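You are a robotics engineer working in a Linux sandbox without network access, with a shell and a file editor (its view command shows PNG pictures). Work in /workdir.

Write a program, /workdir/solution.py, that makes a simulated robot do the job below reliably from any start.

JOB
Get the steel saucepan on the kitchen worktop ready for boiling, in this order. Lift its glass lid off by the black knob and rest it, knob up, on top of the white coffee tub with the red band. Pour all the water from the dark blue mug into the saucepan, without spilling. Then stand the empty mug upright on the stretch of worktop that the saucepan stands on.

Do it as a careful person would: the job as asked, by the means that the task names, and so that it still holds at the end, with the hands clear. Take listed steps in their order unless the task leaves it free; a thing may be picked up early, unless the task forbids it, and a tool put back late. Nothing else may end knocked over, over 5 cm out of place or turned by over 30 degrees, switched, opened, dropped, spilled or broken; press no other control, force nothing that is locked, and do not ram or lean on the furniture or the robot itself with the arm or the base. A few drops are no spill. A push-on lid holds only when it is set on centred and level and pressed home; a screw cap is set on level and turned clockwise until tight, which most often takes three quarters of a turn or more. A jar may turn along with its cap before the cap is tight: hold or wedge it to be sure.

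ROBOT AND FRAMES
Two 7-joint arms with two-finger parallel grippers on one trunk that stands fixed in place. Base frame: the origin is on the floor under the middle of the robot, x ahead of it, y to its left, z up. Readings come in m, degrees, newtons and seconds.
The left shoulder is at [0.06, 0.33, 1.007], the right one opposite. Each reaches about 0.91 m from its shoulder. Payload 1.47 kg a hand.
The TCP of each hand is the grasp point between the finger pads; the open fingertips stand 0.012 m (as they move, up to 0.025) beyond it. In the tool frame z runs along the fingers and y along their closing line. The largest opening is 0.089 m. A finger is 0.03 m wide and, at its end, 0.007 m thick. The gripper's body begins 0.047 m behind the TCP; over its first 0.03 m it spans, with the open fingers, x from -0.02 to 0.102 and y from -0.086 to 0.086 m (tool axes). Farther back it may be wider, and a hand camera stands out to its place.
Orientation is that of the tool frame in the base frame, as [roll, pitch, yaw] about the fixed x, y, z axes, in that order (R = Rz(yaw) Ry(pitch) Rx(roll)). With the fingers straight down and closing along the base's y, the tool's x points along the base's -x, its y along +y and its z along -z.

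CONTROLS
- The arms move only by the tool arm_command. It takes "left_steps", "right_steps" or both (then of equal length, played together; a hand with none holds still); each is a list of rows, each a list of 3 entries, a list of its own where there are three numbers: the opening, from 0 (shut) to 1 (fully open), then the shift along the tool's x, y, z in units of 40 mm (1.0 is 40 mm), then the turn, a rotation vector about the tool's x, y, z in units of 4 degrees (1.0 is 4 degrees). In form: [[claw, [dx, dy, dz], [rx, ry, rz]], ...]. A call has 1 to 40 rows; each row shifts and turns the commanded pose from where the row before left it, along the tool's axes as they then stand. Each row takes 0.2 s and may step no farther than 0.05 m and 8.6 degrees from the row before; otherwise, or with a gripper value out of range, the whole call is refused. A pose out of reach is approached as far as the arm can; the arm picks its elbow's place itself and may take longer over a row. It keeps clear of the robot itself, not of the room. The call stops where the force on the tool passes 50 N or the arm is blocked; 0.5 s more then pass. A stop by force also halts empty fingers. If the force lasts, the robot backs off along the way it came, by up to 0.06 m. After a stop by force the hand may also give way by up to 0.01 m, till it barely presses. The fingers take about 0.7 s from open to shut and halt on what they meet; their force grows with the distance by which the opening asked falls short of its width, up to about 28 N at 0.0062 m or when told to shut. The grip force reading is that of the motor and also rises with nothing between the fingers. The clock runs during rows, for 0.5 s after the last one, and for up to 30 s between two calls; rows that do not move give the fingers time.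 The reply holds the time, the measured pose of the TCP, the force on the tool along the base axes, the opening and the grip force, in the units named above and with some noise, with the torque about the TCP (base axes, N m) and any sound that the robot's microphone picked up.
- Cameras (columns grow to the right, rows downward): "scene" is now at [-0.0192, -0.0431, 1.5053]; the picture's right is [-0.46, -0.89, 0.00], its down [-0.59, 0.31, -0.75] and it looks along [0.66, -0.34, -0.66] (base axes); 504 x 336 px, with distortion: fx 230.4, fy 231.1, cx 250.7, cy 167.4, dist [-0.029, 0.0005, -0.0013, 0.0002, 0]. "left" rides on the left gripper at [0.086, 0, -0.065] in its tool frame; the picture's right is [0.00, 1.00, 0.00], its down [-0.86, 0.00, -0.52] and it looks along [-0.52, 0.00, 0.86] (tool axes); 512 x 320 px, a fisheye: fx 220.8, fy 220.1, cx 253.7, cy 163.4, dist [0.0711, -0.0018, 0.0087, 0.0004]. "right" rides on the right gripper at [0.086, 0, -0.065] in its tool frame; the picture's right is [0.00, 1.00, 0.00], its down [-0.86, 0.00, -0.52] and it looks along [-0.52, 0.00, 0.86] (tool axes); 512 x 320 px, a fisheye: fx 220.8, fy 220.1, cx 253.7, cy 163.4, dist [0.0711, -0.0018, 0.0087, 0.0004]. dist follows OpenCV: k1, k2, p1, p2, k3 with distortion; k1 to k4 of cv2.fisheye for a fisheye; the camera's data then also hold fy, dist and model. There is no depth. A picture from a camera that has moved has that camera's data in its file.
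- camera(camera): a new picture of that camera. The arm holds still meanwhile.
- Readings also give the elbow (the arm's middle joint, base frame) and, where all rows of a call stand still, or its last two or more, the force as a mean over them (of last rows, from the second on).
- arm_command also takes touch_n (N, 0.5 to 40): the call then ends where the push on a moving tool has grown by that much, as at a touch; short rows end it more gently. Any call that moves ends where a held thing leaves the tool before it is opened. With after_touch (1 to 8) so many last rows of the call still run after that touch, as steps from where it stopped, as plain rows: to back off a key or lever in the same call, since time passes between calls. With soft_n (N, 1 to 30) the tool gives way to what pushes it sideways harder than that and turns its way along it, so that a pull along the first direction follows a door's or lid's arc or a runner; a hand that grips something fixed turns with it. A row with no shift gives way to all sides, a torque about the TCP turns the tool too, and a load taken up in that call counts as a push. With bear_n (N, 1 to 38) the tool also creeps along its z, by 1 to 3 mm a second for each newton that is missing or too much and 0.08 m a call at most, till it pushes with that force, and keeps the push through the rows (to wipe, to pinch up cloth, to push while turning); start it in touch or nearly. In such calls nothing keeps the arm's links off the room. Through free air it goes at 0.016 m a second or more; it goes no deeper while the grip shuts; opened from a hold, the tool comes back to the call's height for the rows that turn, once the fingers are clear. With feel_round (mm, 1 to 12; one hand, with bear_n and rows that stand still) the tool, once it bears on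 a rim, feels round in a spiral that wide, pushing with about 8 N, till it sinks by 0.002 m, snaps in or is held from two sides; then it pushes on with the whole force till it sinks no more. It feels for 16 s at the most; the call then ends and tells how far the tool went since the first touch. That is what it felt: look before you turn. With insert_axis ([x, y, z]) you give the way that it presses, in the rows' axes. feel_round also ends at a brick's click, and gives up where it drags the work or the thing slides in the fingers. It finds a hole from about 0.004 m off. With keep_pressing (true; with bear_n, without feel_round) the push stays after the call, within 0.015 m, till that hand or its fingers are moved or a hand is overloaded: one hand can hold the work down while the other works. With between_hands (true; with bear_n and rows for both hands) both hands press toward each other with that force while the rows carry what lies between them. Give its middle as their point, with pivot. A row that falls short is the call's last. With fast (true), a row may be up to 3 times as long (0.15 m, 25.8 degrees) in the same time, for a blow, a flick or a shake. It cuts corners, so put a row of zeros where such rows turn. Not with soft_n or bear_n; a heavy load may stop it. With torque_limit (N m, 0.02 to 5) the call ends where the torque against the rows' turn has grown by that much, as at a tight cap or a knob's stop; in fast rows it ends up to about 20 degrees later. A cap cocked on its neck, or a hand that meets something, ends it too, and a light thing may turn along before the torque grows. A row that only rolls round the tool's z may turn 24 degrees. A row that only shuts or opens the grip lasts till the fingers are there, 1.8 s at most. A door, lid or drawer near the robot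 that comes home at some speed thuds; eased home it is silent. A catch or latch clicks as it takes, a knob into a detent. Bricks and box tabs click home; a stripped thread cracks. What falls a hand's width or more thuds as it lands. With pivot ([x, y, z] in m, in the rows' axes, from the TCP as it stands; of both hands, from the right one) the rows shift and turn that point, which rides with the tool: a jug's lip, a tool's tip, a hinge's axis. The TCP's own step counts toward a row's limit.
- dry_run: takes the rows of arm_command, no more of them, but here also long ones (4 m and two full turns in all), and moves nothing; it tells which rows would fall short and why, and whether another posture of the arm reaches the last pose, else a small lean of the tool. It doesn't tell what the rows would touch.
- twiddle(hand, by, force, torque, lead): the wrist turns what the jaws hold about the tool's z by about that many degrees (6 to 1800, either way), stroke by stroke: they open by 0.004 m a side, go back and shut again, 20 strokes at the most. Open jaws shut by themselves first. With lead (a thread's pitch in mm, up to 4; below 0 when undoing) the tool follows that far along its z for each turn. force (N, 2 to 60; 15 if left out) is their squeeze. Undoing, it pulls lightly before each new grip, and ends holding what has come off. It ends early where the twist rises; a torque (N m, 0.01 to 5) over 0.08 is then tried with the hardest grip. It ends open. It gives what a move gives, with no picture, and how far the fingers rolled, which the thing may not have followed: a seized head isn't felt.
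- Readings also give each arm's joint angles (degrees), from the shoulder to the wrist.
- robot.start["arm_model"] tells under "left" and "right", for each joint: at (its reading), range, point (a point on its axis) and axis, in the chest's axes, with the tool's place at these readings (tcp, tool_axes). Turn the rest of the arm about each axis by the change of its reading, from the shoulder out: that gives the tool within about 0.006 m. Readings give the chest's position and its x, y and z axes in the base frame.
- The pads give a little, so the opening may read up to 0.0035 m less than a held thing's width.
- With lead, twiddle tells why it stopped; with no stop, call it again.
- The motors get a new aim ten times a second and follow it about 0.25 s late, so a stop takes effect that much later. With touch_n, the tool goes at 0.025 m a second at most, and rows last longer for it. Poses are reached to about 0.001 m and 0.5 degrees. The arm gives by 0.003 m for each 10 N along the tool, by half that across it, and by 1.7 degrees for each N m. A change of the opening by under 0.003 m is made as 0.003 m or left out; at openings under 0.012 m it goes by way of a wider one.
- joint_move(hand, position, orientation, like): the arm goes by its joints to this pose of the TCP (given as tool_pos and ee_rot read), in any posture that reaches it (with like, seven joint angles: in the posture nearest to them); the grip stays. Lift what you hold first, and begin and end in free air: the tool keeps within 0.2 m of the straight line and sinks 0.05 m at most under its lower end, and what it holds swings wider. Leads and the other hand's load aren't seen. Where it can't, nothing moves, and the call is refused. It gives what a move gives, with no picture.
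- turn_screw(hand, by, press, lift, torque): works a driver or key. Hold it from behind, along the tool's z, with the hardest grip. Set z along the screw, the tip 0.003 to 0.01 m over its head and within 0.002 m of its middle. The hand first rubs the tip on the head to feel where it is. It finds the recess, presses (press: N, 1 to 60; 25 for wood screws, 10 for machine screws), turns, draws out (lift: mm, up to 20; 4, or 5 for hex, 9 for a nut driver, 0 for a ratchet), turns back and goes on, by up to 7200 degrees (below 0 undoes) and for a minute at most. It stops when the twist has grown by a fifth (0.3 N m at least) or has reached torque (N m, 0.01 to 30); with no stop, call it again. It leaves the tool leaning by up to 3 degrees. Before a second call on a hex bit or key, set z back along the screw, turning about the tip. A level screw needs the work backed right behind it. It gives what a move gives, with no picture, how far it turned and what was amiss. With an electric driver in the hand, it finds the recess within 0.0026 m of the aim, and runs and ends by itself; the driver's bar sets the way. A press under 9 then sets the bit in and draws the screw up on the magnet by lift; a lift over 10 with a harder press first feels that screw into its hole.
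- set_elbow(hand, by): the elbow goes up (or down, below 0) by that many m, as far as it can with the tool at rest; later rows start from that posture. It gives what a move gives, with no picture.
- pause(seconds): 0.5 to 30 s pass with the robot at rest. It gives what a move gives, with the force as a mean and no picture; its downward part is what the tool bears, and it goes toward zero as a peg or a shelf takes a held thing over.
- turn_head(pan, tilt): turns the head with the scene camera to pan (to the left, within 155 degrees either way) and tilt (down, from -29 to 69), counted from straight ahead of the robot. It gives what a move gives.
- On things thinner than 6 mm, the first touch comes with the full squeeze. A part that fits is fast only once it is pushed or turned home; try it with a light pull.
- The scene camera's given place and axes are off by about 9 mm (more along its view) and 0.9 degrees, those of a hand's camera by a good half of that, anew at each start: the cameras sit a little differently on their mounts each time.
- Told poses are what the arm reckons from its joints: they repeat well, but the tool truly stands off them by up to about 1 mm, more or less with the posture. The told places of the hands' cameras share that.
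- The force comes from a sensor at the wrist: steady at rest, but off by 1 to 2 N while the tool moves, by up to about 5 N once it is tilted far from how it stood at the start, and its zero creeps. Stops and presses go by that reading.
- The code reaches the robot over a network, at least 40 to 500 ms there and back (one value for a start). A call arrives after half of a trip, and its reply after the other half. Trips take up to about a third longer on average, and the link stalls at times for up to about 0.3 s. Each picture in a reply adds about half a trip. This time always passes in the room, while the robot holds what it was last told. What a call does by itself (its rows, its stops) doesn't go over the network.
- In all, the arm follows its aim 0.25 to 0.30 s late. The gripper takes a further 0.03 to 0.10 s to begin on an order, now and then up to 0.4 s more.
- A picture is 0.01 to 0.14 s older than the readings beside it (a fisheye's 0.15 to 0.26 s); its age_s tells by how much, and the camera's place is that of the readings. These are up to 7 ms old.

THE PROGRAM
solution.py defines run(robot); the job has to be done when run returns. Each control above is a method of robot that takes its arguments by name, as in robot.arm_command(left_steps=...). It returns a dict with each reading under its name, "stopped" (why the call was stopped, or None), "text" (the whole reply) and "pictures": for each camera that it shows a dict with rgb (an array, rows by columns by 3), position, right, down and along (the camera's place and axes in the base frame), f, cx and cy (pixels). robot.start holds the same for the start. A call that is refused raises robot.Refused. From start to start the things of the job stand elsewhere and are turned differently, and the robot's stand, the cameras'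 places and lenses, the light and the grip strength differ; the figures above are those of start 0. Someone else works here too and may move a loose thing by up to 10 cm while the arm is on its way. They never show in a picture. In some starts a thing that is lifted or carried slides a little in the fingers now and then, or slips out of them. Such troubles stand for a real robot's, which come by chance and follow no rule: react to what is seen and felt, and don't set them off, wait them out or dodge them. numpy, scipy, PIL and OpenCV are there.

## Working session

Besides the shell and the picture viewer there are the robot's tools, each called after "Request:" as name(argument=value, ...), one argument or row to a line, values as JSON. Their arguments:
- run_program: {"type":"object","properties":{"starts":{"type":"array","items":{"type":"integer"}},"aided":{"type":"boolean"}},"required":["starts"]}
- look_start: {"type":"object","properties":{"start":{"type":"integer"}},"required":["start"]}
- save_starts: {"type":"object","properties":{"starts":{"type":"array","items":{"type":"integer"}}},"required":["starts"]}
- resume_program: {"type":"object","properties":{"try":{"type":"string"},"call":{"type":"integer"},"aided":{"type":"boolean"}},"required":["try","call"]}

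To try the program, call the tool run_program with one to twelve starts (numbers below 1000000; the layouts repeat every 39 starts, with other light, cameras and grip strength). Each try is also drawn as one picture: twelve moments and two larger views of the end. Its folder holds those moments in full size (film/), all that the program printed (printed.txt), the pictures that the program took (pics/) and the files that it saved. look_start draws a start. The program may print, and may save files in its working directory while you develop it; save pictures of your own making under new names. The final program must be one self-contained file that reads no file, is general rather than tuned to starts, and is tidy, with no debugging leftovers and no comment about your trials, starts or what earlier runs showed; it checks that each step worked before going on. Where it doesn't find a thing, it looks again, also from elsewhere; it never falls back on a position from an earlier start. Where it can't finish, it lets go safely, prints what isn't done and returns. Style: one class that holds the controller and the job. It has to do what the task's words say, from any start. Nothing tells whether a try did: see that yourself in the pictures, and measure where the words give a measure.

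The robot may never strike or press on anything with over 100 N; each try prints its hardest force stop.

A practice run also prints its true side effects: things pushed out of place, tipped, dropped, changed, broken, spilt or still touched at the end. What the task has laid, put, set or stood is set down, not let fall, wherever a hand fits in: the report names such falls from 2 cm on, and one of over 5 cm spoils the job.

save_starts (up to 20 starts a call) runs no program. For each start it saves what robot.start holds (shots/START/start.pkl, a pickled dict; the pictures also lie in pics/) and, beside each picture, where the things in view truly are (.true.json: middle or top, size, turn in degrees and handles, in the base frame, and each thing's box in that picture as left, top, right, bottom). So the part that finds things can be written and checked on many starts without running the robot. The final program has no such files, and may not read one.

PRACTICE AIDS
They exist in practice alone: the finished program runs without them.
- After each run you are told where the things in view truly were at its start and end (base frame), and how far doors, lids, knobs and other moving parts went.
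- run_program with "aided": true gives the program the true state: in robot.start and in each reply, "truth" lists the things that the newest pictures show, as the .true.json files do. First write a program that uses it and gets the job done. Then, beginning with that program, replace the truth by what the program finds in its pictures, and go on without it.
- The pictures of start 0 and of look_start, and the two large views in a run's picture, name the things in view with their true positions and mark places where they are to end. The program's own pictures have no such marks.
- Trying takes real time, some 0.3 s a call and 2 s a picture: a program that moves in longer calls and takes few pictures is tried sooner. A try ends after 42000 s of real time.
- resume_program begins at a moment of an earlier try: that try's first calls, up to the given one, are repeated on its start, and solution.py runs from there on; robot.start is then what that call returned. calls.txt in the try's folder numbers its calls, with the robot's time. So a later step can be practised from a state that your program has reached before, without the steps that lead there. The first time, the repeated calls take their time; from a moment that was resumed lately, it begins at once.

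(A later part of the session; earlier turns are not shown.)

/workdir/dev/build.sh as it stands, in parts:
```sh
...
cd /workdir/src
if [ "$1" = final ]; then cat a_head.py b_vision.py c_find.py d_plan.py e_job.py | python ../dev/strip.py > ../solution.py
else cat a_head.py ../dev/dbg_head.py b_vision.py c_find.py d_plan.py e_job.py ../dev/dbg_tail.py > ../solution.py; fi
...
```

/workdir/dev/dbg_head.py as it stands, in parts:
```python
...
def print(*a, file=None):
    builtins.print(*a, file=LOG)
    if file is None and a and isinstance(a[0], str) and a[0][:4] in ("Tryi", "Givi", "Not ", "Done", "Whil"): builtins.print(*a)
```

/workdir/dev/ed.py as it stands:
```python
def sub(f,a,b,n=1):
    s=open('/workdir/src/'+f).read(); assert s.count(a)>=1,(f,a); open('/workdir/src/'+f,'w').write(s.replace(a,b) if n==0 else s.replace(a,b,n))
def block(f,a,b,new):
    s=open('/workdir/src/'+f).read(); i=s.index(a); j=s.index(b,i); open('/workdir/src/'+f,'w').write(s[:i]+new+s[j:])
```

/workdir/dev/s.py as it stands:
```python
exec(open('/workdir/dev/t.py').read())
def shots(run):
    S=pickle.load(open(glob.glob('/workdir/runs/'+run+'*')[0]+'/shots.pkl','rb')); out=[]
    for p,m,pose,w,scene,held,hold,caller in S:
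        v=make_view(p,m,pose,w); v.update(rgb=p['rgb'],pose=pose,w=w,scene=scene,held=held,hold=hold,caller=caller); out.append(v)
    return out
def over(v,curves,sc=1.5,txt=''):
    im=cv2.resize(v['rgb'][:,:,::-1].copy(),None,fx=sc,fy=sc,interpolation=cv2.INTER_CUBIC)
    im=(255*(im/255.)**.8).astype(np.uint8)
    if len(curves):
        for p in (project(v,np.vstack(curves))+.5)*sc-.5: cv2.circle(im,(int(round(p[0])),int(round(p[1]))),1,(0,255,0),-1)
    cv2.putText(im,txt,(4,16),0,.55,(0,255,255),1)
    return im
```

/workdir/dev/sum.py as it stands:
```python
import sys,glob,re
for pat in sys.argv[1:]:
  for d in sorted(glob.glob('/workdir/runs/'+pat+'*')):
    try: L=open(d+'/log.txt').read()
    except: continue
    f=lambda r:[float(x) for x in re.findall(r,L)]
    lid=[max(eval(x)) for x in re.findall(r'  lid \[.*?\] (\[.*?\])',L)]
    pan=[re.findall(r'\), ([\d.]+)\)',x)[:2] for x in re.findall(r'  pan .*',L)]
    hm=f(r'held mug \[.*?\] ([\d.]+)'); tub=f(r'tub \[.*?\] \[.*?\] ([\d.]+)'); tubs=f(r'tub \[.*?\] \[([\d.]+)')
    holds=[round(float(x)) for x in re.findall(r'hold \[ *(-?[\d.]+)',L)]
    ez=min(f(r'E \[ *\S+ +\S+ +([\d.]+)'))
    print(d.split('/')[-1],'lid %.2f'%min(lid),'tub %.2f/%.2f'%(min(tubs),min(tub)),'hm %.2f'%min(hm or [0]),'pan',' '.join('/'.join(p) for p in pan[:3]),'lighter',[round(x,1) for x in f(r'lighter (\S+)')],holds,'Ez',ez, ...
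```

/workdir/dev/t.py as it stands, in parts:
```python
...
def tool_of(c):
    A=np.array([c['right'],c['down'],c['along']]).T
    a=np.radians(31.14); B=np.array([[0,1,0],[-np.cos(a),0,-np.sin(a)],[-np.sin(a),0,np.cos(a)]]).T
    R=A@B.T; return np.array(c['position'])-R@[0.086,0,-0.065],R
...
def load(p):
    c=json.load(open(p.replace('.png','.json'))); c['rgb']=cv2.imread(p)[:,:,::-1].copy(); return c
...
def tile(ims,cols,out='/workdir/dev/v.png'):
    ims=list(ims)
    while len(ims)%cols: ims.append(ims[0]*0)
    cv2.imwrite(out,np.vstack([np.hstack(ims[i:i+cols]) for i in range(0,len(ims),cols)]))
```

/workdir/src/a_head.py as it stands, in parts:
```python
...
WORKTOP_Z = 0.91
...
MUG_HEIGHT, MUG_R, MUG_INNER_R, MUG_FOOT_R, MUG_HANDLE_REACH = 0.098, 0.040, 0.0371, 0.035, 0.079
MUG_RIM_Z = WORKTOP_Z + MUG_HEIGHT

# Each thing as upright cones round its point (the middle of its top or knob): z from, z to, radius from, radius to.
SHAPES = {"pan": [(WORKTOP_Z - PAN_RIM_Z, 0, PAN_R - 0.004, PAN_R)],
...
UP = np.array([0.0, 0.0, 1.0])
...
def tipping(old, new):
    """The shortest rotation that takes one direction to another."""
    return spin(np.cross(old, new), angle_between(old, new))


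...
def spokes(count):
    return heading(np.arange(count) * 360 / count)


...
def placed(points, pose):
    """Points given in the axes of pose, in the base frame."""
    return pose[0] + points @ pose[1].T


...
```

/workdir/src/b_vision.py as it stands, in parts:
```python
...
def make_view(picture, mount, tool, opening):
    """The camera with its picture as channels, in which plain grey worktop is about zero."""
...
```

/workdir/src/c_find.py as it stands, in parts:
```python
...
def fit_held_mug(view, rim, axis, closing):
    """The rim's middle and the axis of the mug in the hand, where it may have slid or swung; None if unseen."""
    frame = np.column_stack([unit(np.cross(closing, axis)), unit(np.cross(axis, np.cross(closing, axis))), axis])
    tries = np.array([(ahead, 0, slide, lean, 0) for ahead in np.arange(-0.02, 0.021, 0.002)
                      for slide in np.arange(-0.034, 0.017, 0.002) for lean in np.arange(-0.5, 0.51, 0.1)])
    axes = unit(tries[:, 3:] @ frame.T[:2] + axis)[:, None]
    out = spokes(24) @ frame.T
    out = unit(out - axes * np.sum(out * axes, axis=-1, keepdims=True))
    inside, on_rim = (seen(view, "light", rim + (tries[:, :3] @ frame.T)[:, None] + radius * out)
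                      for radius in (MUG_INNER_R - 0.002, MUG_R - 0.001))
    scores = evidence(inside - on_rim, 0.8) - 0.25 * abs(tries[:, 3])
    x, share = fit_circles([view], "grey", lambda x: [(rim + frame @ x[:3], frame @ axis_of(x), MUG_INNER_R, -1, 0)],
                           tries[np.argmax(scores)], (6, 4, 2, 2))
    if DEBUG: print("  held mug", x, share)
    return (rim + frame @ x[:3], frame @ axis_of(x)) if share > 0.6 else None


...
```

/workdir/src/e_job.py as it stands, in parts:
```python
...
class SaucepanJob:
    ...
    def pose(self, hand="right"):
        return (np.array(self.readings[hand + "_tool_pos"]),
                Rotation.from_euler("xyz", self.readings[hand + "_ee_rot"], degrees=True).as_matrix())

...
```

```bash
cd /workdir && python dev/sum.py 017; for s in $(ls shots | sort -n); do echo -n "$s:$(cat shots/$s/pics/*.true.json | grep -c -i 'door') "; done; echo; cat shots/6/pics/*scene*.true.json | python -c "
import json,sys
T=json.load(sys.stdin); print(json.dumps(T)[:2500])"
```

```text
017_start42 lid 0.80 tub 0.47/0.57 hm 0.92 pan 0.83/0.63 0.97/0.6 lighter [1.8] [-3, -2, 48, 48, 48, 49] Ez 1.15 ['-25.0 -19.0'] []
017_start43 lid 0.75 tub 0.53/0.66 hm 0.72 pan 0.9/0.66 1.01/0.67 lighter [1.2] [-2, -2, 47, 47, 47, 47] Ez 1.1 ['-5.0 33.0'] []
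017_start44 lid 0.76 tub 0.59/0.66 hm 0.88 pan 0.88/0.6 0.87/0.63 0.88/0.65 lighter [1.2] [-2, -2, 48, 49, 49, 45] Ez 1.05 ['-10.0 6.0', '-10.0 10.0'] ['25.0, -45.0']
017_start48 lid 0.77 tub 0.54/0.61 hm 0.86 pan 0.83/0.69 0.85/0.64 1.05/0.72 lighter [1.1] [-3, -3, 48, 40, 40, 35] Ez 1.15 ['-10.0 -18.0', '-15.0 -23.0'] []
017_start50 lid 0.74 tub 0.44/0.60 hm 0.92 pan 0.84/0.59 0.83/0.57 0.89/0.53 lighter [1.1] [-1, -1, 49, 49, 49, 49] Ez 1.15 ['-60.0 -32.0'] ['-70.0, 60.0']
017_start51 lid 0.80 tub 0.55/0.63 hm 0.69 pan 0.91/0.72 0.91/0.62 1.05/0.69 lighter [1.5] [-1, -1, 48, 45, 45, 44] Ez 1.15 ['-30.0 -22.0', '-45.0 -21.0'] []
017_start52 lid 0.76 tub 0.51/0.65 hm 0.92 pan 0.86/0.63 0.85/0.62 1.01/0.62 lighter [1.5] [-1, -2, 48, 48, 48, 49] Ez 1.15 ['-60.0 -38.0'] ['-15.0, 40.0']
017_start54 lid 0.74 tub 0.57/0.61 hm 0.88 pan 0.82/0.58 0.94/0.66 lighter [1.4] [-1, -1, 49, 49, 49, 49] Ez 1.15 ['-20.0 50.0'] []
017_start57 lid 0.73 tub 0.48/0.59 hm 0.84 pan 0.83/0.76 0.89/0.72 0.96/0.8 lighter [1.4] [-3, -3, 49, 48, 48, 49] Ez 1.14 ['-60.0 -34.0'] ['-35.0, 45.0']
017_start58 lid 0.78 tub 0.58/0.64 hm 0.88 pan 0.91/0.65 0.95/0.57 lighter [1.4] [-3, -4, 50, 50, 50, 50] Ez 1.15 ['-10.0 -16.0'] []
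017_start59 lid 0.73 tub 0.55/0.64 hm 0.82 pan 0.94/0.7 0.95/0.57 lighter [1.5] [-2, -1, 46, 47, 47, 47] Ez 0.97 ['-10.0 8.0'] []
017_start60 lid 0.78 tub 0.53/0.61 hm 0.88 pan 0.88/0.67 0.9/0.66 0.95/0.61 lighter [1.0] [-2, -1, 49, 49, 49, 49] Ez 1.15 ['-10.0 10.0'] ['20.0, -40.0']
0:0 1:0 2:0 3:0 4:0 5:0 6:0 7:0 8:0 9:0 10:0 11:0 12:0 13:0 14:0 15:0 16:0 17:0 18:0 19:0 20:0 21:0 22:0 23:0 24:0 25:0 26:0 27:0 28:0 29:0 30:0 31:0 32:0 33:0 34:0 35:0 36:0 37:0 38:0 39:0 
{"time_s": 0.0, "things": [{"name": "saucepan lid", "centre": [0.544, -0.347, 1.008], "size": [0.153, 0.153, 0.05], "yaw": -135.0, "tilt": 0, "foot_top_z": [0.983, 1.033], "handles": [[0.544, -0.347, 1.028]], "box": [260, 179, 303, 207]}, {"name": "coffee tub", "centre": [0.788, -0.272, 1.004], "size": [0.148, 0.148, 0.187], "yaw": -135.0, "tilt": 0, "foot_top_z": [0.91, 1.097], "box": [221, 144, 258, 185]}, {"name": "mug", "centre": [0.638, -0.193, 0.959], "size": [0.119, 0.08, 0.098], "yaw": 63.0, "tilt": 0, "foot_top_z": [0.91, 1.008], "handles": [[0.662, -0.146, 0.966]], "box": [218, 176, 249, 210]}, {"name": "saucepan", "centre": [0.494, -0.397, 0.951], "size": [0.293, 0.151, 0.083], "yaw": -135.0, "tilt": 0, "foot_top_z": [0.91, 0.993], "handles": [[0.429, -0.462, 0.982]], "box": [261, 182, 346, 223]}, {"name": "left kitchen worktop", "top": [0.75, -0.407, 0.91], "size": [0.497, 0.596], "yaw": -135.0}, {"name": "striped dish towel", "centre": [0.629, -0.432, 1.379], "corners": [[0.695, -0.484, 1.189], [0.696, -0.46, 1.187], [0.586, -0.37, 1.441], [0.559, -0.415, 1.581]], "top_z": 1.6, "own_corners": [[0.62, -0.416, 1.164], [0.622, -0.473, 1.18], [0.559, -0.415, 1.581], [0.679, -0.41, 1.492]], "lies_open": 0.14, "box": [288, -10, 321, 135]}]}
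```

```bash
cd /workdir && for r in 44 48 51; do echo == $r; grep -n -B7 -A6 'Trying again' runs/017_start$r/log.txt | cut -c1-200; done
```

```text
== 44
53-  mug [ 0.6698 -0.0732  1.009 ] [0.9819] 1.0 -1.3669027 0.109277345
54-see mug [ 0.6698 -0.0732  1.009 ]
55-61 [0.5998, -0.0611, 0.96] F [0.9, 1.1, 0.6] w 0.0884 [-68, -80, 90, 132, -27, -10, 109] E [ 0.   -0.04  1.05] 
56-65 [0.6644, -0.073, 0.9615] F [0.7, 1.3, 0.6] w 0.0884 [-82, -81, 91, 122, -25, -14, 107] E [ 0.07 -0.03  1.05] 
57-LOOK 8 check_between_fingers t=65
58-  held mug [-0.      0.001  -0.0006  0.0054  0.0087] 0.9791666666666666
59-69 [0.6642, -0.0735, 1.065] F [1.1, 1.3, 0.7] w 0.0 [-79, -64, 85, 119, -32, -8, 96] E [ 0.07 -0.06  1.14] stopped in row 9 (right hand): the held thing left the tool;
60:Trying again: the mug slipped out of the fingers
61-71 [0.6637, -0.074, 1.1604] F [1.1, 1.2, 0.6] w 0.0 [-76, -48, 82, 113, -35, 0, 84] E [ 0.06 -0.11  1.21] 
62-76 [0.5104, -0.0595, 1.2398] F [0.2, 0.9, 0.1] w 0.0888 [-33, -7, 68, 84, -14, 77, 46] E [ 0.07 -0.28  1.3 ] 
63-77 [0.5101, -0.0598, 1.2406] F [0.1, 0.8, 0.3] w 0.0888 [-3, -3, 42, 83, -20, 79, 49] E [ 0.08 -0.3   1.3 ] 
64-80 [0.6362, -0.0642, 1.1801] F [0.0, 0.8, 0.3] w 0.0888 [1, 16, 39, 75, -40, 71, 59] E [ 0.18 -0.29  1.28] 
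65-LOOK 9 look_down_on_mug t=80
66-  mug [ 0.638  -0.0607  1.009 ] [0.9274] 1.0 -0.8024549 0.14438161
== 48
53-  mug [ 0.63   -0.0786  1.0077] [0.986] 1.0 -1.4202781 0.15971187
54-see mug [ 0.63   -0.0786  1.0077]
55-60 [0.5604, -0.066, 0.9597] F [0.6, 0.2, 1.4] w 0.0885 [-62, -52, 93, 129, -96, 16, 159] E [-0.   -0.1   1.18] 
56-63 [0.6239, -0.0773, 0.9594] F [0.9, 0.4, 1.3] w 0.0885 [-77, -53, 99, 118, -104, 13, 165] E [ 0.06 -0.08  1.18] 
57-LOOK 8 check_between_fingers t=63
58-  held mug [ 0.0005  0.0006 -0.      0.0003  0.0014] 0.8627450980392157
59-67 [0.624, -0.0773, 1.0673] F [1.2, 0.0, 1.1] w 0.0293 [-70, -45, 85, 118, -88, 9, 137] E [ 0.04 -0.12  1.22] stopped in row 10 (right hand): the held thing left the tool
60:Trying again: the mug slipped out of the fingers
61-69 [0.624, -0.0775, 1.1596] F [0.9, 0.0, 1.3] w 0.0 [-61, -31, 78, 115, -75, 15, 111] E [ 0.04 -0.18  1.26] 
62-74 [0.5095, -0.0599, 1.2403] F [0.3, 0.0, 0.5] w 0.0889 [-17, -4, 54, 83, -18, 78, 48] E [ 0.08 -0.29  1.3 ] 
63-76 [0.5966, -0.0694, 1.1797] F [0.1, 0.1, 0.5] w 0.0889 [-13, 9, 54, 85, -38, 70, 61] E [ 0.15 -0.31  1.29] 
64-LOOK 9 look_down_on_mug t=76
65-  mug [ 0.6263 -0.0796  1.0088] [0.9331] 1.0 -0.68047243 0.21269214
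66-see mug [ 0.6263 -0.0796  1.0088]
== 51
53-  mug [ 0.6306 -0.1392  1.0068] [0.9999] 0.9666666666666667 -1.442913 0.19270542
54-see mug [ 0.6306 -0.1392  1.0068]
55-64 [0.5693, -0.1036, 0.9586] F [0.1, -0.1, -0.5] w 0.0885 [-2, 26, 55, 124, -105, 92, 137] E [ 0.22 -0.29  1.26] 
56-67 [0.6255, -0.1365, 0.9589] F [-0.3, -0.2, -0.8] w 0.0885 [-6, 28, 50, 120, -111, 85, 134] E [ 0.23 -0.31  1.25] 
57-LOOK 8 check_between_fingers t=67
58-  held mug [ 0.0002  0.0003 -0.0004  0.0017  0.0059] 0.9387755102040817
59-72 [0.6249, -0.1365, 1.062] F [-0.2, -1.1, -0.2] w 0.0 [-13, 14, 56, 117, -101, 76, 124] E [ 0.17 -0.31  1.28] stopped in row 9 (right hand): the held thing left the tool;
60:Trying again: the mug slipped out of the fingers
61-74 [0.625, -0.1365, 1.1604] F [0.0, -0.5, -0.6] w 0.0 [-16, 4, 56, 111, -91, 68, 111] E [ 0.12 -0.3   1.3 ] 
62-79 [0.5093, -0.0599, 1.24] F [-0.1, -0.5, -0.6] w 0.0887 [-8, -3, 46, 84, -19, 78, 49] E [ 0.08 -0.3   1.3 ] 
63-82 [0.597, -0.1307, 1.18] F [-0.2, -0.4, 0.0] w 0.0887 [-12, -1, 40, 94, -25, 61, 50] E [ 0.1 -0.3  1.3] 
64-LOOK 9 look_down_on_mug t=82
65-  mug [ 0.6422 -0.1393  1.0078] [1.] 1.0 -0.85690814 0.21549502
66-see mug [ 0.6422 -0.1393  1.0078]
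```

```bash
cd /workdir && head -c 600 runs/017_start51/calls.txt; echo; sed -n 33,42p runs/017_start51/calls.txt | cut -c1-400; cat runs/017_start51/printed.txt; ls runs/017_start51/film; grep -B4 -A1 'Trying again' runs/014_start0/log.txt runs/013_start16/log.txt runs/016_start10/log.txt | cut -c1-220 | grep -v 'LOOK\|  lid\|  knob'
```

```text
1 2.9 s arm_command
2 6.5 s joint_move
3 7.8 s arm_command
4 8.1 s camera
5 10.2 s arm_command
6 10.5 s camera
7 12.6 s arm_command
8 12.9 s camera
9 15.0 s arm_command
10 15.2 s camera
11 21.9 s arm_command
12 22.1 s camera
13 24.1 s arm_command
14 27.1 s arm_command
15 27.3 s camera
16 29.7 s arm_command
17 32.1 s arm_command
18 32.3 s camera
19 36.3 s arm_command
20 36.6 s camera
21 42.4 s arm_command
22 42.7 s camera
23 44.8 s arm_command
24 46.9 s arm_command
25 48.7 s arm_command
26 51.4 s arm_command
27 53.8 s arm_command
28 54.0 s camera
29 57.2 s arm_command
30 57.4 s camera
31 61.5 s
33 63.5 s arm_command
34 67.3 s arm_command
35 67.5 s camera
36 69.5 s arm_command
37 72.1 s arm_command
38 73.9 s arm_command
39 75.9 s arm_command
40 79.1 s arm_command
41 81.5 s arm_command
42 81.8 s camera
Trying again: the mug slipped out of the fingers
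Done.
00_0s.png
01_13s.png
02_27s.png
03_42s.png
04_54s.png
05_67s.png
06_79s.png
07_92s.png
08_105s.png
09_120s.png
10_139s.png
11_155s.png
runs/014_start0/log.txt-hold [-2.2442 -0.1799 12.315 ] 0.9914512064801635
runs/014_start0/log.txt-32 [0.5002, -0.3093, 1.1147] F [-1.9, -0.6, 0.1] w 0.0 [-15, -42, 18, 156, -7, 7, 22] E [-0.09 -0.27  1.26] stopped in row 6 (right hand): the held thing left the tool;
runs/014_start0/log.txt:Trying again: the lid slipped out of the fingers
runs/014_start0/log.txt-33 [0.4999, -0.3087, 1.1598] F [-1.7, -0.6, 0.1] w 0.0 [-12, -43, 15, 149, -7, 15, 20] E [-0.1  -0.28  1.25] 
--
runs/014_start0/log.txt-  mug [ 0.6499 -0.1237  1.0081] [1.] 0.9666666666666667 -1.3117931 -0.0125878975
runs/014_start0/log.txt-  mug [ 0.7064 -0.1886  0.999 ] [0.5861] 0.5 -0.11473707 0.056015003
runs/014_start0/log.txt-  mug [ 0.5528 -0.2375  1.0044] [0.4481] 0.5333333333333333 -0.082210764 0.018514948
runs/014_start0/log.txt-  mug [ 0.7183 -0.1833  1.003 ] [0.4239] 0.4 -0.26965392 0.04189602
runs/014_start0/log.txt:Trying again: the mug is not where it was
runs/014_start0/log.txt-89 [0.3602, -0.2503, 1.1795] F [-1.1, -0.3, 0.4] w 0.0883 [15, -64, 5, 146, -10, 55, 22] E [-0.17 -0.39  1.18] 
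--
runs/014_start0/log.txt-  mug [ 0.6501 -0.1237  1.0078] [1.] 1.0 -1.3017713 -0.020889109
runs/014_start0/log.txt-  mug [ 0.7061 -0.1801  1.0095] [0.5695] 0.5333333333333333 -0.95792586 0.035976708
runs/014_start0/log.txt-  mug [ 0.5552 -0.2356  1.0072] [0.4707] 0.5166666666666667 -0.14513347 0.010053053
runs/014_start0/log.txt-  mug [ 0.7242 -0.186   0.9917] [0.4576] 0.43333333333333335 -0.35461733 -0.016549999
runs/014_start0/log.txt:Trying again: the mug is not where it was
runs/014_start0/log.txt-110 [0.3605, -0.2504, 1.1799] F [-0.9, -0.2, 0.4] w 0.0883 [-22, -72, 21, 145, 29, 61, -11] E [-0.18 -0.21  1.14] 
--
runs/014_start0/log.txt-161 [0.617, -0.0897, 0.961] F [-1.0, -0.1, -0.7] w 0.0888 [-108, -50, 142, 82, -50, 82, 120] E [ 0.17 -0.1   1.16] 
runs/014_start0/log.txt-  held mug [ 0.  0. -0. -0. -0.] 0.7959183673469388
runs/014_start0/log.txt-166 [0.6169, -0.0899, 1.0521] F [-0.8, 0.0, -0.2] w 0.0 [-106, -42, 140, 80, -53, 85, 113] E [ 0.16 -0.12  1.2 ] stopped in row 8 (right hand): the held thing left the tool;
runs/014_start0/log.txt:Trying again: the mug slipped out of the fingers
runs/014_start0/log.txt-167 [0.6162, -0.0895, 1.1518] F [-1.0, -0.3, -0.4] w 0.0 [-106, -39, 136, 72, -54, 89, 102] E [ 0.15 -0.13  1.21] 
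--
runs/013_start16/log.txt-hold [-2.2304 -0.3505 11.7799] 1.020486688671889
runs/013_start16/log.txt-32 [0.5006, -0.3095, 1.1703] F [-1.1, 1.9, -0.5] w 0.0 [-12, -43, 15, 148, -6, 17, 19] E [-0.1  -0.28  1.25] stopped in row 9 (right hand): the held thing left the tool;
runs/013_start16/log.txt:Trying again: the lid slipped out of the fingers
runs/013_start16/log.txt-33 [0.5006, -0.3095, 1.1706] F [-1.2, 1.9, 0.0] w 0.0 [-12, -43, 15, 147, -6, 17, 19] E [-0.1  -0.28  1.25] 
--
runs/013_start16/log.txt-hold [-3.0603  0.1072 12.8181] 0.7456404307701976
runs/013_start16/log.txt-59 [0.4997, -0.3091, 1.152] F [-0.7, 1.6, -0.2] w 0.0 [-14, -43, 17, 150, -3, 14, 17] E [-0.1  -0.27  1.25] stopped in row 8 (right hand): the held thing left the tool;
runs/013_start16/log.txt:Trying again: the lid slipped out of the fingers
runs/013_start16/log.txt-60 [0.4999, -0.3086, 1.1598] F [-1.0, 1.7, 0.3] w 0.0 [-14, -44, 17, 149, -3, 15, 17] E [-0.1  -0.27  1.25] 
--
runs/016_start10/log.txt-hold [-3.9431 -0.0906 12.333 ] 0.4256948471160407
runs/016_start10/log.txt-32 [0.5013, -0.3096, 1.1256] F [-0.6, -0.2, -0.1] w 0.0 [-14, -42, 18, 153, -7, 10, 22] E [-0.09 -0.27  1.26] stopped in row 6 (right hand): the held thing left the tool;
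runs/016_start10/log.txt:Trying again: the lid slipped out of the fingers
runs/016_start10/log.txt-33 [0.5012, -0.3096, 1.1597] F [-0.4, 0.1, -0.3] w 0.0 [-13, -43, 16, 148, -6, 16, 20] E [-0.1  -0.28  1.25] 
--
runs/016_start10/log.txt-54 [0.5003, -0.3084, 1.0381] F [-0.6, 0.2, 0.0] w 0.0668 [-23, -36, 30, 164, 1, -7, 20] E [-0.06 -0.25  1.27] 
runs/016_start10/log.txt-59 [0.5006, -0.3084, 1.0677] F [-0.5, 0.0, 0.0] w 0.0 [-20, -39, 26, 161, 1, -1, 18] E [-0.07 -0.26  1.26] stopped in row 8 (right hand): the held thing left the tool;
runs/016_start10/log.txt:Trying again: the lid slipped out of the fingers
runs/016_start10/log.txt-61 [0.5003, -0.3082, 1.1601] F [-0.7, 0.0, -0.1] w 0.0 [-16, -44, 19, 149, 1, 16, 14] E [-0.1  -0.27  1.25] 
```

View /workdir/runs/017_start51/film.png

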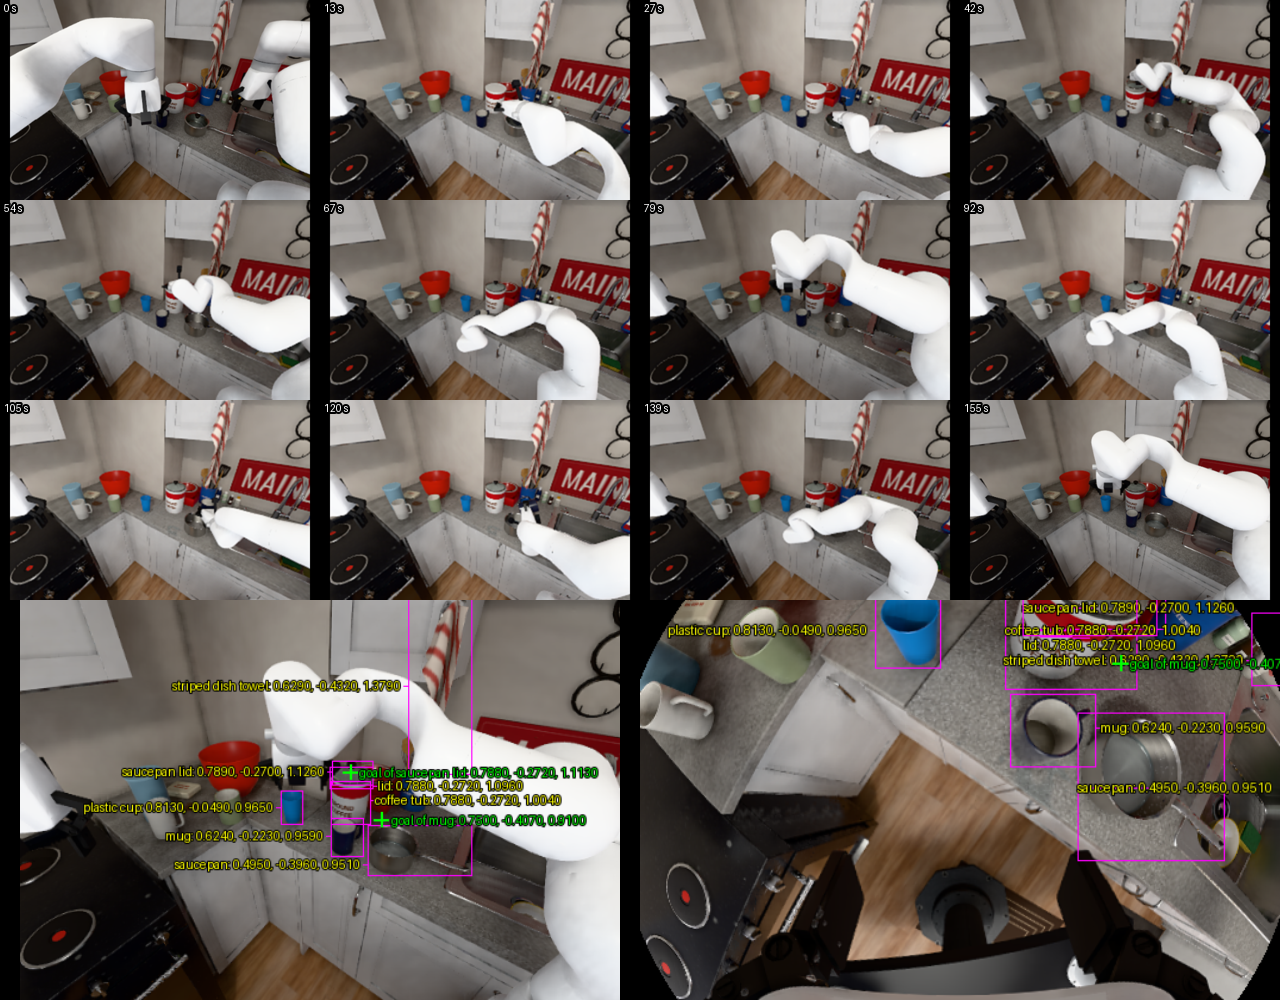

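```bash
cd /workdir && printf 'def run(robot):\n    robot.pause(seconds=1)\n' > solution.py; awk '{printf "%s ",$0} NR%6==0{print ""}' runs/017_start54/calls.txt; echo; grep LOOK runs/017_start54/log.txt | tr '\n' ';'
```

```text
1 2.8 s arm_command 2 6.7 s joint_move 3 8.0 s arm_command 4 8.2 s camera 5 10.2 s arm_command 6 10.3 s camera 
7 12.3 s arm_command 8 12.5 s camera 9 14.7 s arm_command 10 14.9 s camera 11 21.9 s arm_command 12 22.1 s camera 
13 23.9 s arm_command 14 26.8 s arm_command 15 27.0 s camera 16 29.7 s arm_command 17 32.0 s arm_command 18 32.2 s camera 
19 36.1 s arm_command 20 36.3 s camera 21 42.0 s arm_command 22 42.2 s camera 23 44.3 s arm_command 24 46.1 s arm_command 
25 47.9 s arm_command 26 50.6 s arm_command 27 52.9 s arm_command 28 53.1 s camera 29 56.2 s arm_command 30 56.4 s camera 
31 61.0 s arm_command 32 61.1 s camera 33 62.7 s arm_command 34 66.6 s arm_command 35 66.8 s camera 36 68.6 s arm_command 
37 71.9 s arm_command 38 72.2 s camera 39 72.6 s dry_run 40 78.8 s arm_command 41 80.1 s pause 42 80.3 s dry_run 
43 83.0 s arm_command 44 83.2 s camera 45 84.3 s dry_run 46 86.4 s arm_command 47 93.7 s arm_command 48 96.4 s pause 
49 96.6 s camera 50 102.5 s arm_command 51 104.1 s arm_command 52 105.3 s pause 53 112.7 s arm_command 54 112.8 s camera 
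55 115.0 s arm_command 56 116.6 s arm_command 57 118.1 s arm_command 58 121.2 s arm_command 59 124.3 s arm_command 60 124.5 s camera 
61 127.2 s arm_command 
LOOK 0 take t=22;LOOK 1 check_between_fingers t=27;LOOK 2 measure_hold t=32;LOOK 3 lid_step t=36;LOOK 4 measure_hold t=42;LOOK 5 lid_on_tub t=53;LOOK 6 look_down_on_mug t=56;LOOK 7 take t=61;LOOK 8 check_between_fingers t=67;LOOK 9 measure_hold t=72;LOOK 10 measure_hold t=83;LOOK 11 measure_hold t=94;LOOK 12 measure_hold t=113;LOOK 13 look_down_on_mug t=124;
```

Request:
resume_program(
  try="017_start51",
  call=38,
)

```text
start 51: the program ran to its end; ended at 76 s after 1 calls; force stops 0; side effects: spilled 3 ml or g; something was spilt; picture: runs/018_start51/film.png
truly, at the start (base frame, m): saucepan lid middle [0.545, -0.346, 1.008], turned -135.0 degrees; coffee tub middle [0.788, -0.272, 1.004], turned -135.0 degrees; mug middle [0.641, -0.154, 0.959], turned -53.0 degrees; saucepan middle [0.495, -0.396, 0.951], turned -135.0 degrees; left kitchen worktop top [0.75, -0.407, 0.91], turned -135.0 degrees; striped dish towel middle [0.629, -0.432, 1.379], its own corners [[0.62, -0.416, 1.164], [0.622, -0.473, 1.18], [0.559, -0.415, 1.581], [0.679, -0.41, 1.492]], 14% lying open
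truly, at the end (base frame, m): saucepan lid middle [0.789, -0.27, 1.126], turned -135.0 degrees; coffee tub middle [0.788, -0.272, 1.004], turned -135.0 degrees; mug middle [0.647, -0.158, 0.959], turned -67.0 degrees; saucepan middle [0.495, -0.396, 0.951], turned -135.0 degrees; left kitchen worktop top [0.75, -0.407, 0.91], turned -135.0 degrees; lid middle [0.788, -0.272, 1.096], turned -135.0 degrees; plastic cup middle [0.813, -0.049, 0.965], turned -135.0 degrees; striped dish towel middle [0.629, -0.432, 1.379], its own corners [[0.62, -0.416, 1.164], [0.622, -0.473, 1.18], [0.559, -0.415, 1.581], [0.679, -0.41, 1.492]], 14% lying open; wooden spatula middle [0.837, -0.524, 1.068], turned 90.0 degrees
```

Request:
resume_program(
  try="017_start54",
  call=30,
)

```text
start 54: the program ran to its end; ended at 58 s after 1 calls; force stops 0; side effects: none; picture: runs/019_start54/film.png
truly, at the start (base frame, m): saucepan lid middle [0.509, -0.382, 1.008], turned -135.0 degrees; coffee tub middle [0.753, -0.307, 1.004], turned -135.0 degrees; mug middle [0.628, -0.21, 0.959], turned 31.0 degrees; saucepan middle [0.459, -0.432, 0.951], turned -135.0 degrees; left kitchen worktop top [0.715, -0.442, 0.91], turned -135.0 degrees
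truly, at the end (base frame, m): saucepan lid middle [0.753, -0.306, 1.126], turned -135.0 degrees; coffee tub middle [0.753, -0.307, 1.004], turned -135.0 degrees; mug middle [0.628, -0.21, 0.959], turned 31.0 degrees; saucepan middle [0.459, -0.432, 0.951], turned -135.0 degrees; left kitchen worktop top [0.715, -0.442, 0.91], turned -135.0 degrees; lid middle [0.753, -0.307, 1.096], turned -135.0 degrees; plastic cup middle [0.778, -0.085, 0.965], turned -135.0 degrees; striped dish towel middle [0.593, -0.467, 1.379], its own corners [[0.585, -0.451, 1.164], [0.586, -0.508, 1.18], [0.524, -0.45, 1.581], [0.644, -0.446, 1.492]], 14% lying open; wooden spatula middle [0.802, -0.559, 1.068], turned 90.0 degrees; slotted spoon middle [0.752, -0.58, 1.081], turned 150.0 degrees
```

Request:
resume_program(
  try="017_start54",
  call=46,
)

```text
start 54: the program ran to its end; ended at 88 s after 1 calls; force stops 0; side effects: mug navy is still touched; picture: runs/020_start54/film.png
truly, at the start (base frame, m): saucepan lid middle [0.509, -0.382, 1.008], turned -135.0 degrees; coffee tub middle [0.753, -0.307, 1.004], turned -135.0 degrees; mug middle [0.628, -0.21, 0.959], turned 31.0 degrees; saucepan middle [0.459, -0.432, 0.951], turned -135.0 degrees; left kitchen worktop top [0.715, -0.442, 0.91], turned -135.0 degrees
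truly, at the end (base frame, m): saucepan lid middle [0.753, -0.306, 1.126], turned -135.0 degrees; coffee tub middle [0.753, -0.307, 1.004], turned -135.0 degrees; mug middle [0.496, -0.44, 1.057], turned 30.0 degrees; saucepan middle [0.459, -0.432, 0.951], turned -135.0 degrees; left kitchen worktop top [0.715, -0.442, 0.91], turned -135.0 degrees; slotted spoon middle [0.752, -0.58, 1.081], turned 150.0 degrees; lid middle [0.753, -0.307, 1.096], turned -135.0 degrees; striped dish towel middle [0.593, -0.467, 1.379], its own corners [[0.585, -0.451, 1.164], [0.586, -0.508, 1.18], [0.524, -0.45, 1.581], [0.644, -0.446, 1.492]], 14% lying open; wooden spatula middle [0.802, -0.559, 1.068], turned 90.0 degrees; wooden spoon middle [0.763, -0.641, 1.068], turned -136.0 degrees; utensil crock middle [0.797, -0.607, 0.99], turned -135.0 degrees; whisk middle [0.824, -0.584, 1.064], turned 71.0 degrees; turner middle [0.801, -0.663, 1.078], turned -105.0 degrees; rinse aid bottle middle [0.81, -0.725, 0.975], turned -135.0 degrees; hand gel bottle middle [0.771, -0.764, 0.96], turned -135.0 degrees; mixing bowl middle [0.916, -0.463, 0.972], turned -135.0 degrees
```

Request:
resume_program(
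  try="017_start54",
  call=53,
)

```text
start 54: the program ran to its end; ended at 114 s after 1 calls; force stops 0; side effects: mug navy is still touched; picture: runs/021_start54/film.png
truly, at the start (base frame, m): saucepan lid middle [0.509, -0.382, 1.008], turned -135.0 degrees; coffee tub middle [0.753, -0.307, 1.004], turned -135.0 degrees; mug middle [0.628, -0.21, 0.959], turned 31.0 degrees; saucepan middle [0.459, -0.432, 0.951], turned -135.0 degrees; left kitchen worktop top [0.715, -0.442, 0.91], turned -135.0 degrees
truly, at the end (base frame, m): saucepan lid middle [0.753, -0.306, 1.126], turned -135.0 degrees; coffee tub middle [0.753, -0.307, 1.004], turned -135.0 degrees; mug middle [0.61, -0.235, 0.988], turned 11.0 degrees; saucepan middle [0.459, -0.432, 0.951], turned -135.0 degrees; left kitchen worktop top [0.715, -0.442, 0.91], turned -135.0 degrees; lid middle [0.753, -0.307, 1.096], turned -135.0 degrees; plastic cup middle [0.778, -0.085, 0.965], turned -135.0 degrees; slotted spoon middle [0.752, -0.58, 1.081], turned 150.0 degrees; wooden spatula middle [0.802, -0.559, 1.068], turned 90.0 degrees; mixing bowl middle [0.916, -0.463, 0.972], turned -135.0 degrees; mixing bowl middle [0.916, -0.463, 0.968], turned -135.0 degrees; mixing bowl middle [0.916, -0.463, 0.965], turned -135.0 degrees; dish tub middle [0.916, -0.463, 0.947], turned -135.0 degrees; whisk middle [0.824, -0.584, 1.064], turned 71.0 degrees; utensil crock middle [0.797, -0.607, 0.99], turned -135.0 degrees
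```

```bash
cd /workdir && python -c "
import cv2,numpy as np
a=[cv2.imread(f'runs/017_start{s}/film.png')[600:,640:] for s in (54,58,57,52)]
cv2.imwrite('dev/v.png',np.vstack([np.hstack(a[:2]),np.hstack(a[2:])]))"; tail -8 runs/017_start54/log.txt | cut -c1-170
```

```text
117 [0.5891, -0.2362, 0.9591] F [0.9, 0.0, -1.9] w 0.0785 [12, 12, 21, 130, -99, 76, 141] E [ 0.17 -0.29  1.28] stopped in row 5 (right hand): the force on the tool chang
121 [0.5273, -0.1843, 0.9592] F [0.6, 0.7, -1.1] w 0.0888 [19, 10, 27, 133, -90, 84, 142] E [ 0.15 -0.27  1.29] 
124 [0.5582, -0.2307, 1.1793] F [0.0, 1.1, -0.3] w 0.0888 [20, -15, -1, 110, -22, 56, 41] E [ 0.03 -0.34  1.3 ] 
LOOK 13 look_down_on_mug t=124
  mug [ 0.5919 -0.2373  1.0085] [0.9678] 1.0 -0.57189876 0.15266259
see mug [ 0.5919 -0.2373  1.0085]
127 [0.5104, -0.0597, 1.241] F [-0.1, 1.1, -0.3] w 0.0888 [27, -2, 12, 83, -22, 79, 50] E [ 0.09 -0.3   1.3 ] 
Done.
```

View /workdir/dev/v.png

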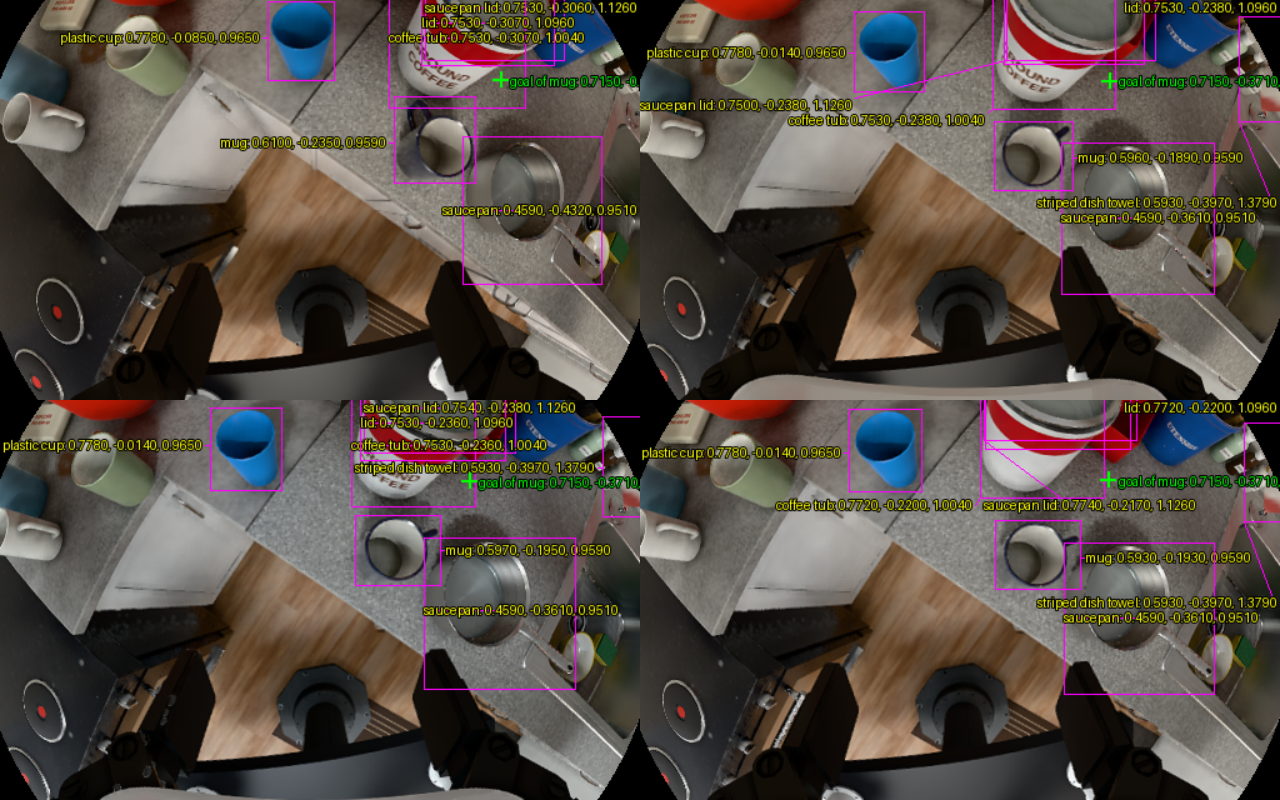

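Request:
resume_program(
  try="017_start54",
  call=58,
)

```text
start 54: the program ran to its end; ended at 123 s after 1 calls; force stops 0; side effects: none; picture: runs/022_start54/film.png
truly, at the start (base frame, m): saucepan lid middle [0.509, -0.382, 1.008], turned -135.0 degrees; coffee tub middle [0.753, -0.307, 1.004], turned -135.0 degrees; mug middle [0.628, -0.21, 0.959], turned 31.0 degrees; saucepan middle [0.459, -0.432, 0.951], turned -135.0 degrees; left kitchen worktop top [0.715, -0.442, 0.91], turned -135.0 degrees
truly, at the end (base frame, m): saucepan lid middle [0.753, -0.306, 1.126], turned -135.0 degrees; coffee tub middle [0.753, -0.307, 1.004], turned -135.0 degrees; mug middle [0.61, -0.235, 0.959], turned 10.0 degrees; saucepan middle [0.459, -0.432, 0.951], turned -135.0 degrees; left kitchen worktop top [0.715, -0.442, 0.91], turned -135.0 degrees; plastic cup middle [0.778, -0.085, 0.965], turned -135.0 degrees; lid middle [0.753, -0.307, 1.096], turned -135.0 degrees
truly, parts that move: left kitchen cupboard door turns from 0 (shut) to 94 (open) degrees: 0 at the start, 0 to 0 on the way, 0 at the end
```

Request:
resume_program(
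  try="017_start54",
  call=60,
)

```text
start 54: the program ran to its end; ended at 126 s after 1 calls; force stops 0; side effects: none; picture: runs/023_start54/film.png
truly, at the start (base frame, m): saucepan lid middle [0.509, -0.382, 1.008], turned -135.0 degrees; coffee tub middle [0.753, -0.307, 1.004], turned -135.0 degrees; mug middle [0.628, -0.21, 0.959], turned 31.0 degrees; saucepan middle [0.459, -0.432, 0.951], turned -135.0 degrees; left kitchen worktop top [0.715, -0.442, 0.91], turned -135.0 degrees
truly, at the end (base frame, m): saucepan lid middle [0.753, -0.306, 1.126], turned -135.0 degrees; coffee tub middle [0.753, -0.307, 1.004], turned -135.0 degrees; mug middle [0.61, -0.235, 0.959], turned 10.0 degrees; saucepan middle [0.459, -0.432, 0.951], turned -135.0 degrees; left kitchen worktop top [0.715, -0.442, 0.91], turned -135.0 degrees; lid middle [0.753, -0.307, 1.096], turned -135.0 degrees; striped dish towel middle [0.593, -0.467, 1.379], its own corners [[0.585, -0.451, 1.164], [0.586, -0.508, 1.18], [0.524, -0.45, 1.581], [0.644, -0.446, 1.492]], 14% lying open; plastic cup middle [0.778, -0.085, 0.965], turned -135.0 degrees; slotted spoon middle [0.752, -0.58, 1.081], turned 150.0 degrees; wooden spatula middle [0.802, -0.559, 1.068], turned 90.0 degrees
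```

```bash
cd /workdir && cat > solution.py <<'E'
import numpy as np
from scipy.spatial.transform import Rotation
def run(robot):
    r=robot.start
    R=Rotation.from_euler('xyz',r['right_ee_rot'],degrees=True).as_matrix()
    print(r['right_tool_pos'],r['right_ft_force'],r['right_gripper_width'],r['right_grip_force'])
    for i in range(6):
        r=robot.arm_command(right_steps=[[0.0,(R.T@[0,0,0.01/0.04]).tolist(),[0,0,0]]]*2)
        print(r['time_s'],r['right_tool_pos'],r['right_ft_force'],r['right_gripper_width'],r['right_grip_force'],r['stopped'],[l for l in r['text'].split('\n') if 'sound' in l or 'hear' in l])
        robot.camera(camera='right')
E
```

```text
(no output)
```

Request:
resume_program(
  try="017_start51",
  call=36,
)

```text
start 51: the program ran to its end; ended at 80 s after 12 calls; force stops 0; side effects: mug navy is still touched; picture: runs/024_start51/film.png
truly, at the start (base frame, m): saucepan lid middle [0.545, -0.346, 1.008], turned -135.0 degrees; coffee tub middle [0.788, -0.272, 1.004], turned -135.0 degrees; mug middle [0.641, -0.154, 0.959], turned -53.0 degrees; saucepan middle [0.495, -0.396, 0.951], turned -135.0 degrees; left kitchen worktop top [0.75, -0.407, 0.91], turned -135.0 degrees; striped dish towel middle [0.629, -0.432, 1.379], its own corners [[0.62, -0.416, 1.164], [0.622, -0.473, 1.18], [0.559, -0.415, 1.581], [0.679, -0.41, 1.492]], 14% lying open
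truly, at the end (base frame, m): saucepan lid middle [0.789, -0.27, 1.126], turned -135.0 degrees; coffee tub middle [0.788, -0.272, 1.004], turned -135.0 degrees; mug middle [0.637, -0.153, 1.017], turned -56.0 degrees; saucepan middle [0.495, -0.396, 0.951], turned -135.0 degrees; left kitchen worktop top [0.75, -0.407, 0.91], turned -135.0 degrees; lid middle [0.788, -0.272, 1.096], turned -135.0 degrees; plastic cup middle [0.813, -0.049, 0.965], turned -135.0 degrees; striped dish towel middle [0.629, -0.432, 1.379], its own corners [[0.62, -0.416, 1.164], [0.622, -0.473, 1.18], [0.559, -0.415, 1.581], [0.679, -0.41, 1.492]], 14% lying open; mug middle [0.874, 0.196, 0.968], turned 15.0 degrees; wooden spatula middle [0.837, -0.524, 1.068], turned 90.0 degrees; slotted spoon middle [0.787, -0.545, 1.081], turned 150.0 degrees
[0.6252, -0.1364, 0.9589] [-0.7, -1.3, -0.6] 0.0788 27.4
70.7 [0.6251, -0.1359, 0.9788] [-0.1, -0.8, -5.3] 0.0788 27.6 None []
72.2 [0.6255, -0.1364, 0.9989] [0.1, -0.4, -5.0] 0.0788 27.7 None []
74.4 [0.6252, -0.1361, 1.021] [0.3, -2.0, 3.5] 0.08 28.0 None []
76.0 [0.6251, -0.1362, 1.0385] [-0.1, 0.0, -4.8] 0.08 27.5 None []
77.5 [0.6242, -0.1365, 1.0583] [-0.1, -0.4, -4.8] 0.08 27.4 None []
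79.0 [0.625, -0.1361, 1.0787] [0.0, -0.6, -4.9] 0.08 28.0 None []
```

```bash
cd /workdir && python - <<'E'
exec(open('/workdir/dev/ed.py').read())
sub('c_find.py','np.arange(-0.034, 0.017, 0.002)','np.arange(-MUG_SLIDE, 0.017, 0.002)')
sub('a_head.py','MUG_RIM_Z = WORKTOP_Z + MUG_HEIGHT\n','MUG_RIM_Z = WORKTOP_Z + MUG_HEIGHT\nMUG_SLIDE = 0.066  # as far as the mug can slide down through the fingers and still be held\n')
E
ls runs/024_start51/pics; cat > dev/pk4.py <<'E'
exec(open('/workdir/dev/s.py').read())
S=shots('017_start51'); v0=S[8]; m=pickle.load(open('/workdir/runs/017_start51/shots.pkl','rb'))[8][1]
place,axes=v0['pose']; hold=axes.T@(v0['scene']['mug']-place),axes.T@UP
ims=[]
for f in sorted(glob.glob('/workdir/runs/024_start51/pics/*right.png'))[-6:]:
    c=load(f); pose=tool_of(c); v=make_view(c,m,pose,0.08); v['rgb']=c['rgb']
    t=time.time(); r=fit_held_mug(v,pose[0]+pose[1]@hold[0],pose[1]@hold[1],pose[1][:,1]); print(time.time()-t)
    ims.append(over(v,[placed(MUG_INNER_R*spokes(30),(r[0],tipping(UP,r[1])))] if r else [],1,f[-14:]))
tile(ims,3)
DEBUG=False
worst=0
for d in sorted(glob.glob('/workdir/runs/01[3-7]_*')):
    S=shots(d.split('/')[-1]); out=[]
    for v in S:
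        if v['caller']=='measure_hold' and v['held']=='mug':
            place,axes=v['pose']; r=fit_held_mug(v,place+axes@v['hold'][0],axes@v['hold'][1],axes[:,1])
            out.append(None if r is None else round(1000*(axes.T@(r[0]-place))[0]))
        if v['caller']=='check_between_fingers' and v['w']>0.08:
            r=fit_held_mug(v,v['scene']['mug'],UP,v['pose'][1][:,1]); out.append(None if r is None else 'c%d'%(1000*np.linalg.norm(r[0]-v['scene']['mug'])))
    print(d[-11:],out)
E
python dev/pk4.py
```

```text
049_right.json
049_right.png
051_right.json
051_right.png
054_right.json
054_right.png
056_right.json
056_right.png
059_right.json
059_right.png
061_right.json
061_right.png
  held mug [ 0.0007  0.0004 -0.0007  0.0207  0.0015] 0.8775510204081632
0.1505594253540039
  held mug [ 0.0007  0.0004 -0.0006  0.0195 -0.0013] 0.8775510204081632
0.1278533935546875
  held mug [ 0.0028  0.0001 -0.0622 -0.0011 -0.0039] 1.0
0.10633111000061035
  held mug [ 0.0028  0.0001 -0.0623  0.0013 -0.0026] 1.0
0.1111137866973877
  held mug [ 0.0028  0.0001 -0.0622  0.0006 -0.0024] 1.0
0.11209511756896973
  held mug [ 0.0028  0.0001 -0.0622 -0.0002 -0.0038] 1.0
0.10404849052429199
013_start16 ['c0', 49, 49, 49, 48]
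/014_start0 ['c0', 'c0', 'c0', 48, 44, 44, 44]
014_start17 ['c0', 48, 48, 48, 42]
/014_start2 ['c0', 'c3', 48, 48, 44, 44]
014_start29 ['c0', 'c0', 47, 47, 47, 36]
015_start29 ['c0', 'c0', 15, 15, 15, 14]
015_start36 ['c6', 'c0', 'c0', 48, 48, 48, 49]
/016_start1 ['c0', 'c1', 48, 48, 48, 46]
016_start10 ['c0', 'c1', 48, 48, 48, 46]
016_start14 ['c0', 48, 48, 48, 42]
016_start26 ['c0', 48, 48, 48, 48]
016_start35 ['c0', 47, 47, 47, 47]
/016_start6 ['c0', 'c1', 49, 47, 47, 43]
/016_start7 ['c1', 49, 49, 49, 44]
/016_start8 ['c0', 'c0', 48, 49, 49, 49]
017_start42 ['c0', 48, 48, 48, 49]
017_start43 ['c0', 47, 47, 47, 47]
017_start44 ['c1', 'c0', 'c0', 48, 49, 49, 45]
017_start48 ['c0', 'c0', 48, 40, 40, 35]
017_start50 ['c0', 'c0', 49, 49, 49, 49]
017_start51 ['c0', 'c3', 48, 45, 45, 44]
017_start52 ['c0', 'c0', 48, 48, 48, 49]
017_start54 ['c0', 49, 49, 49, 49]
017_start57 ['c5', 'c0', 49, 48, 48, 49]
017_start58 ['c1', 50, 50, 50, 50]
017_start59 ['c2', 46, 47, 47, 47]
017_start60 ['c0', 'c1', 49, 49, 49, 49]
```

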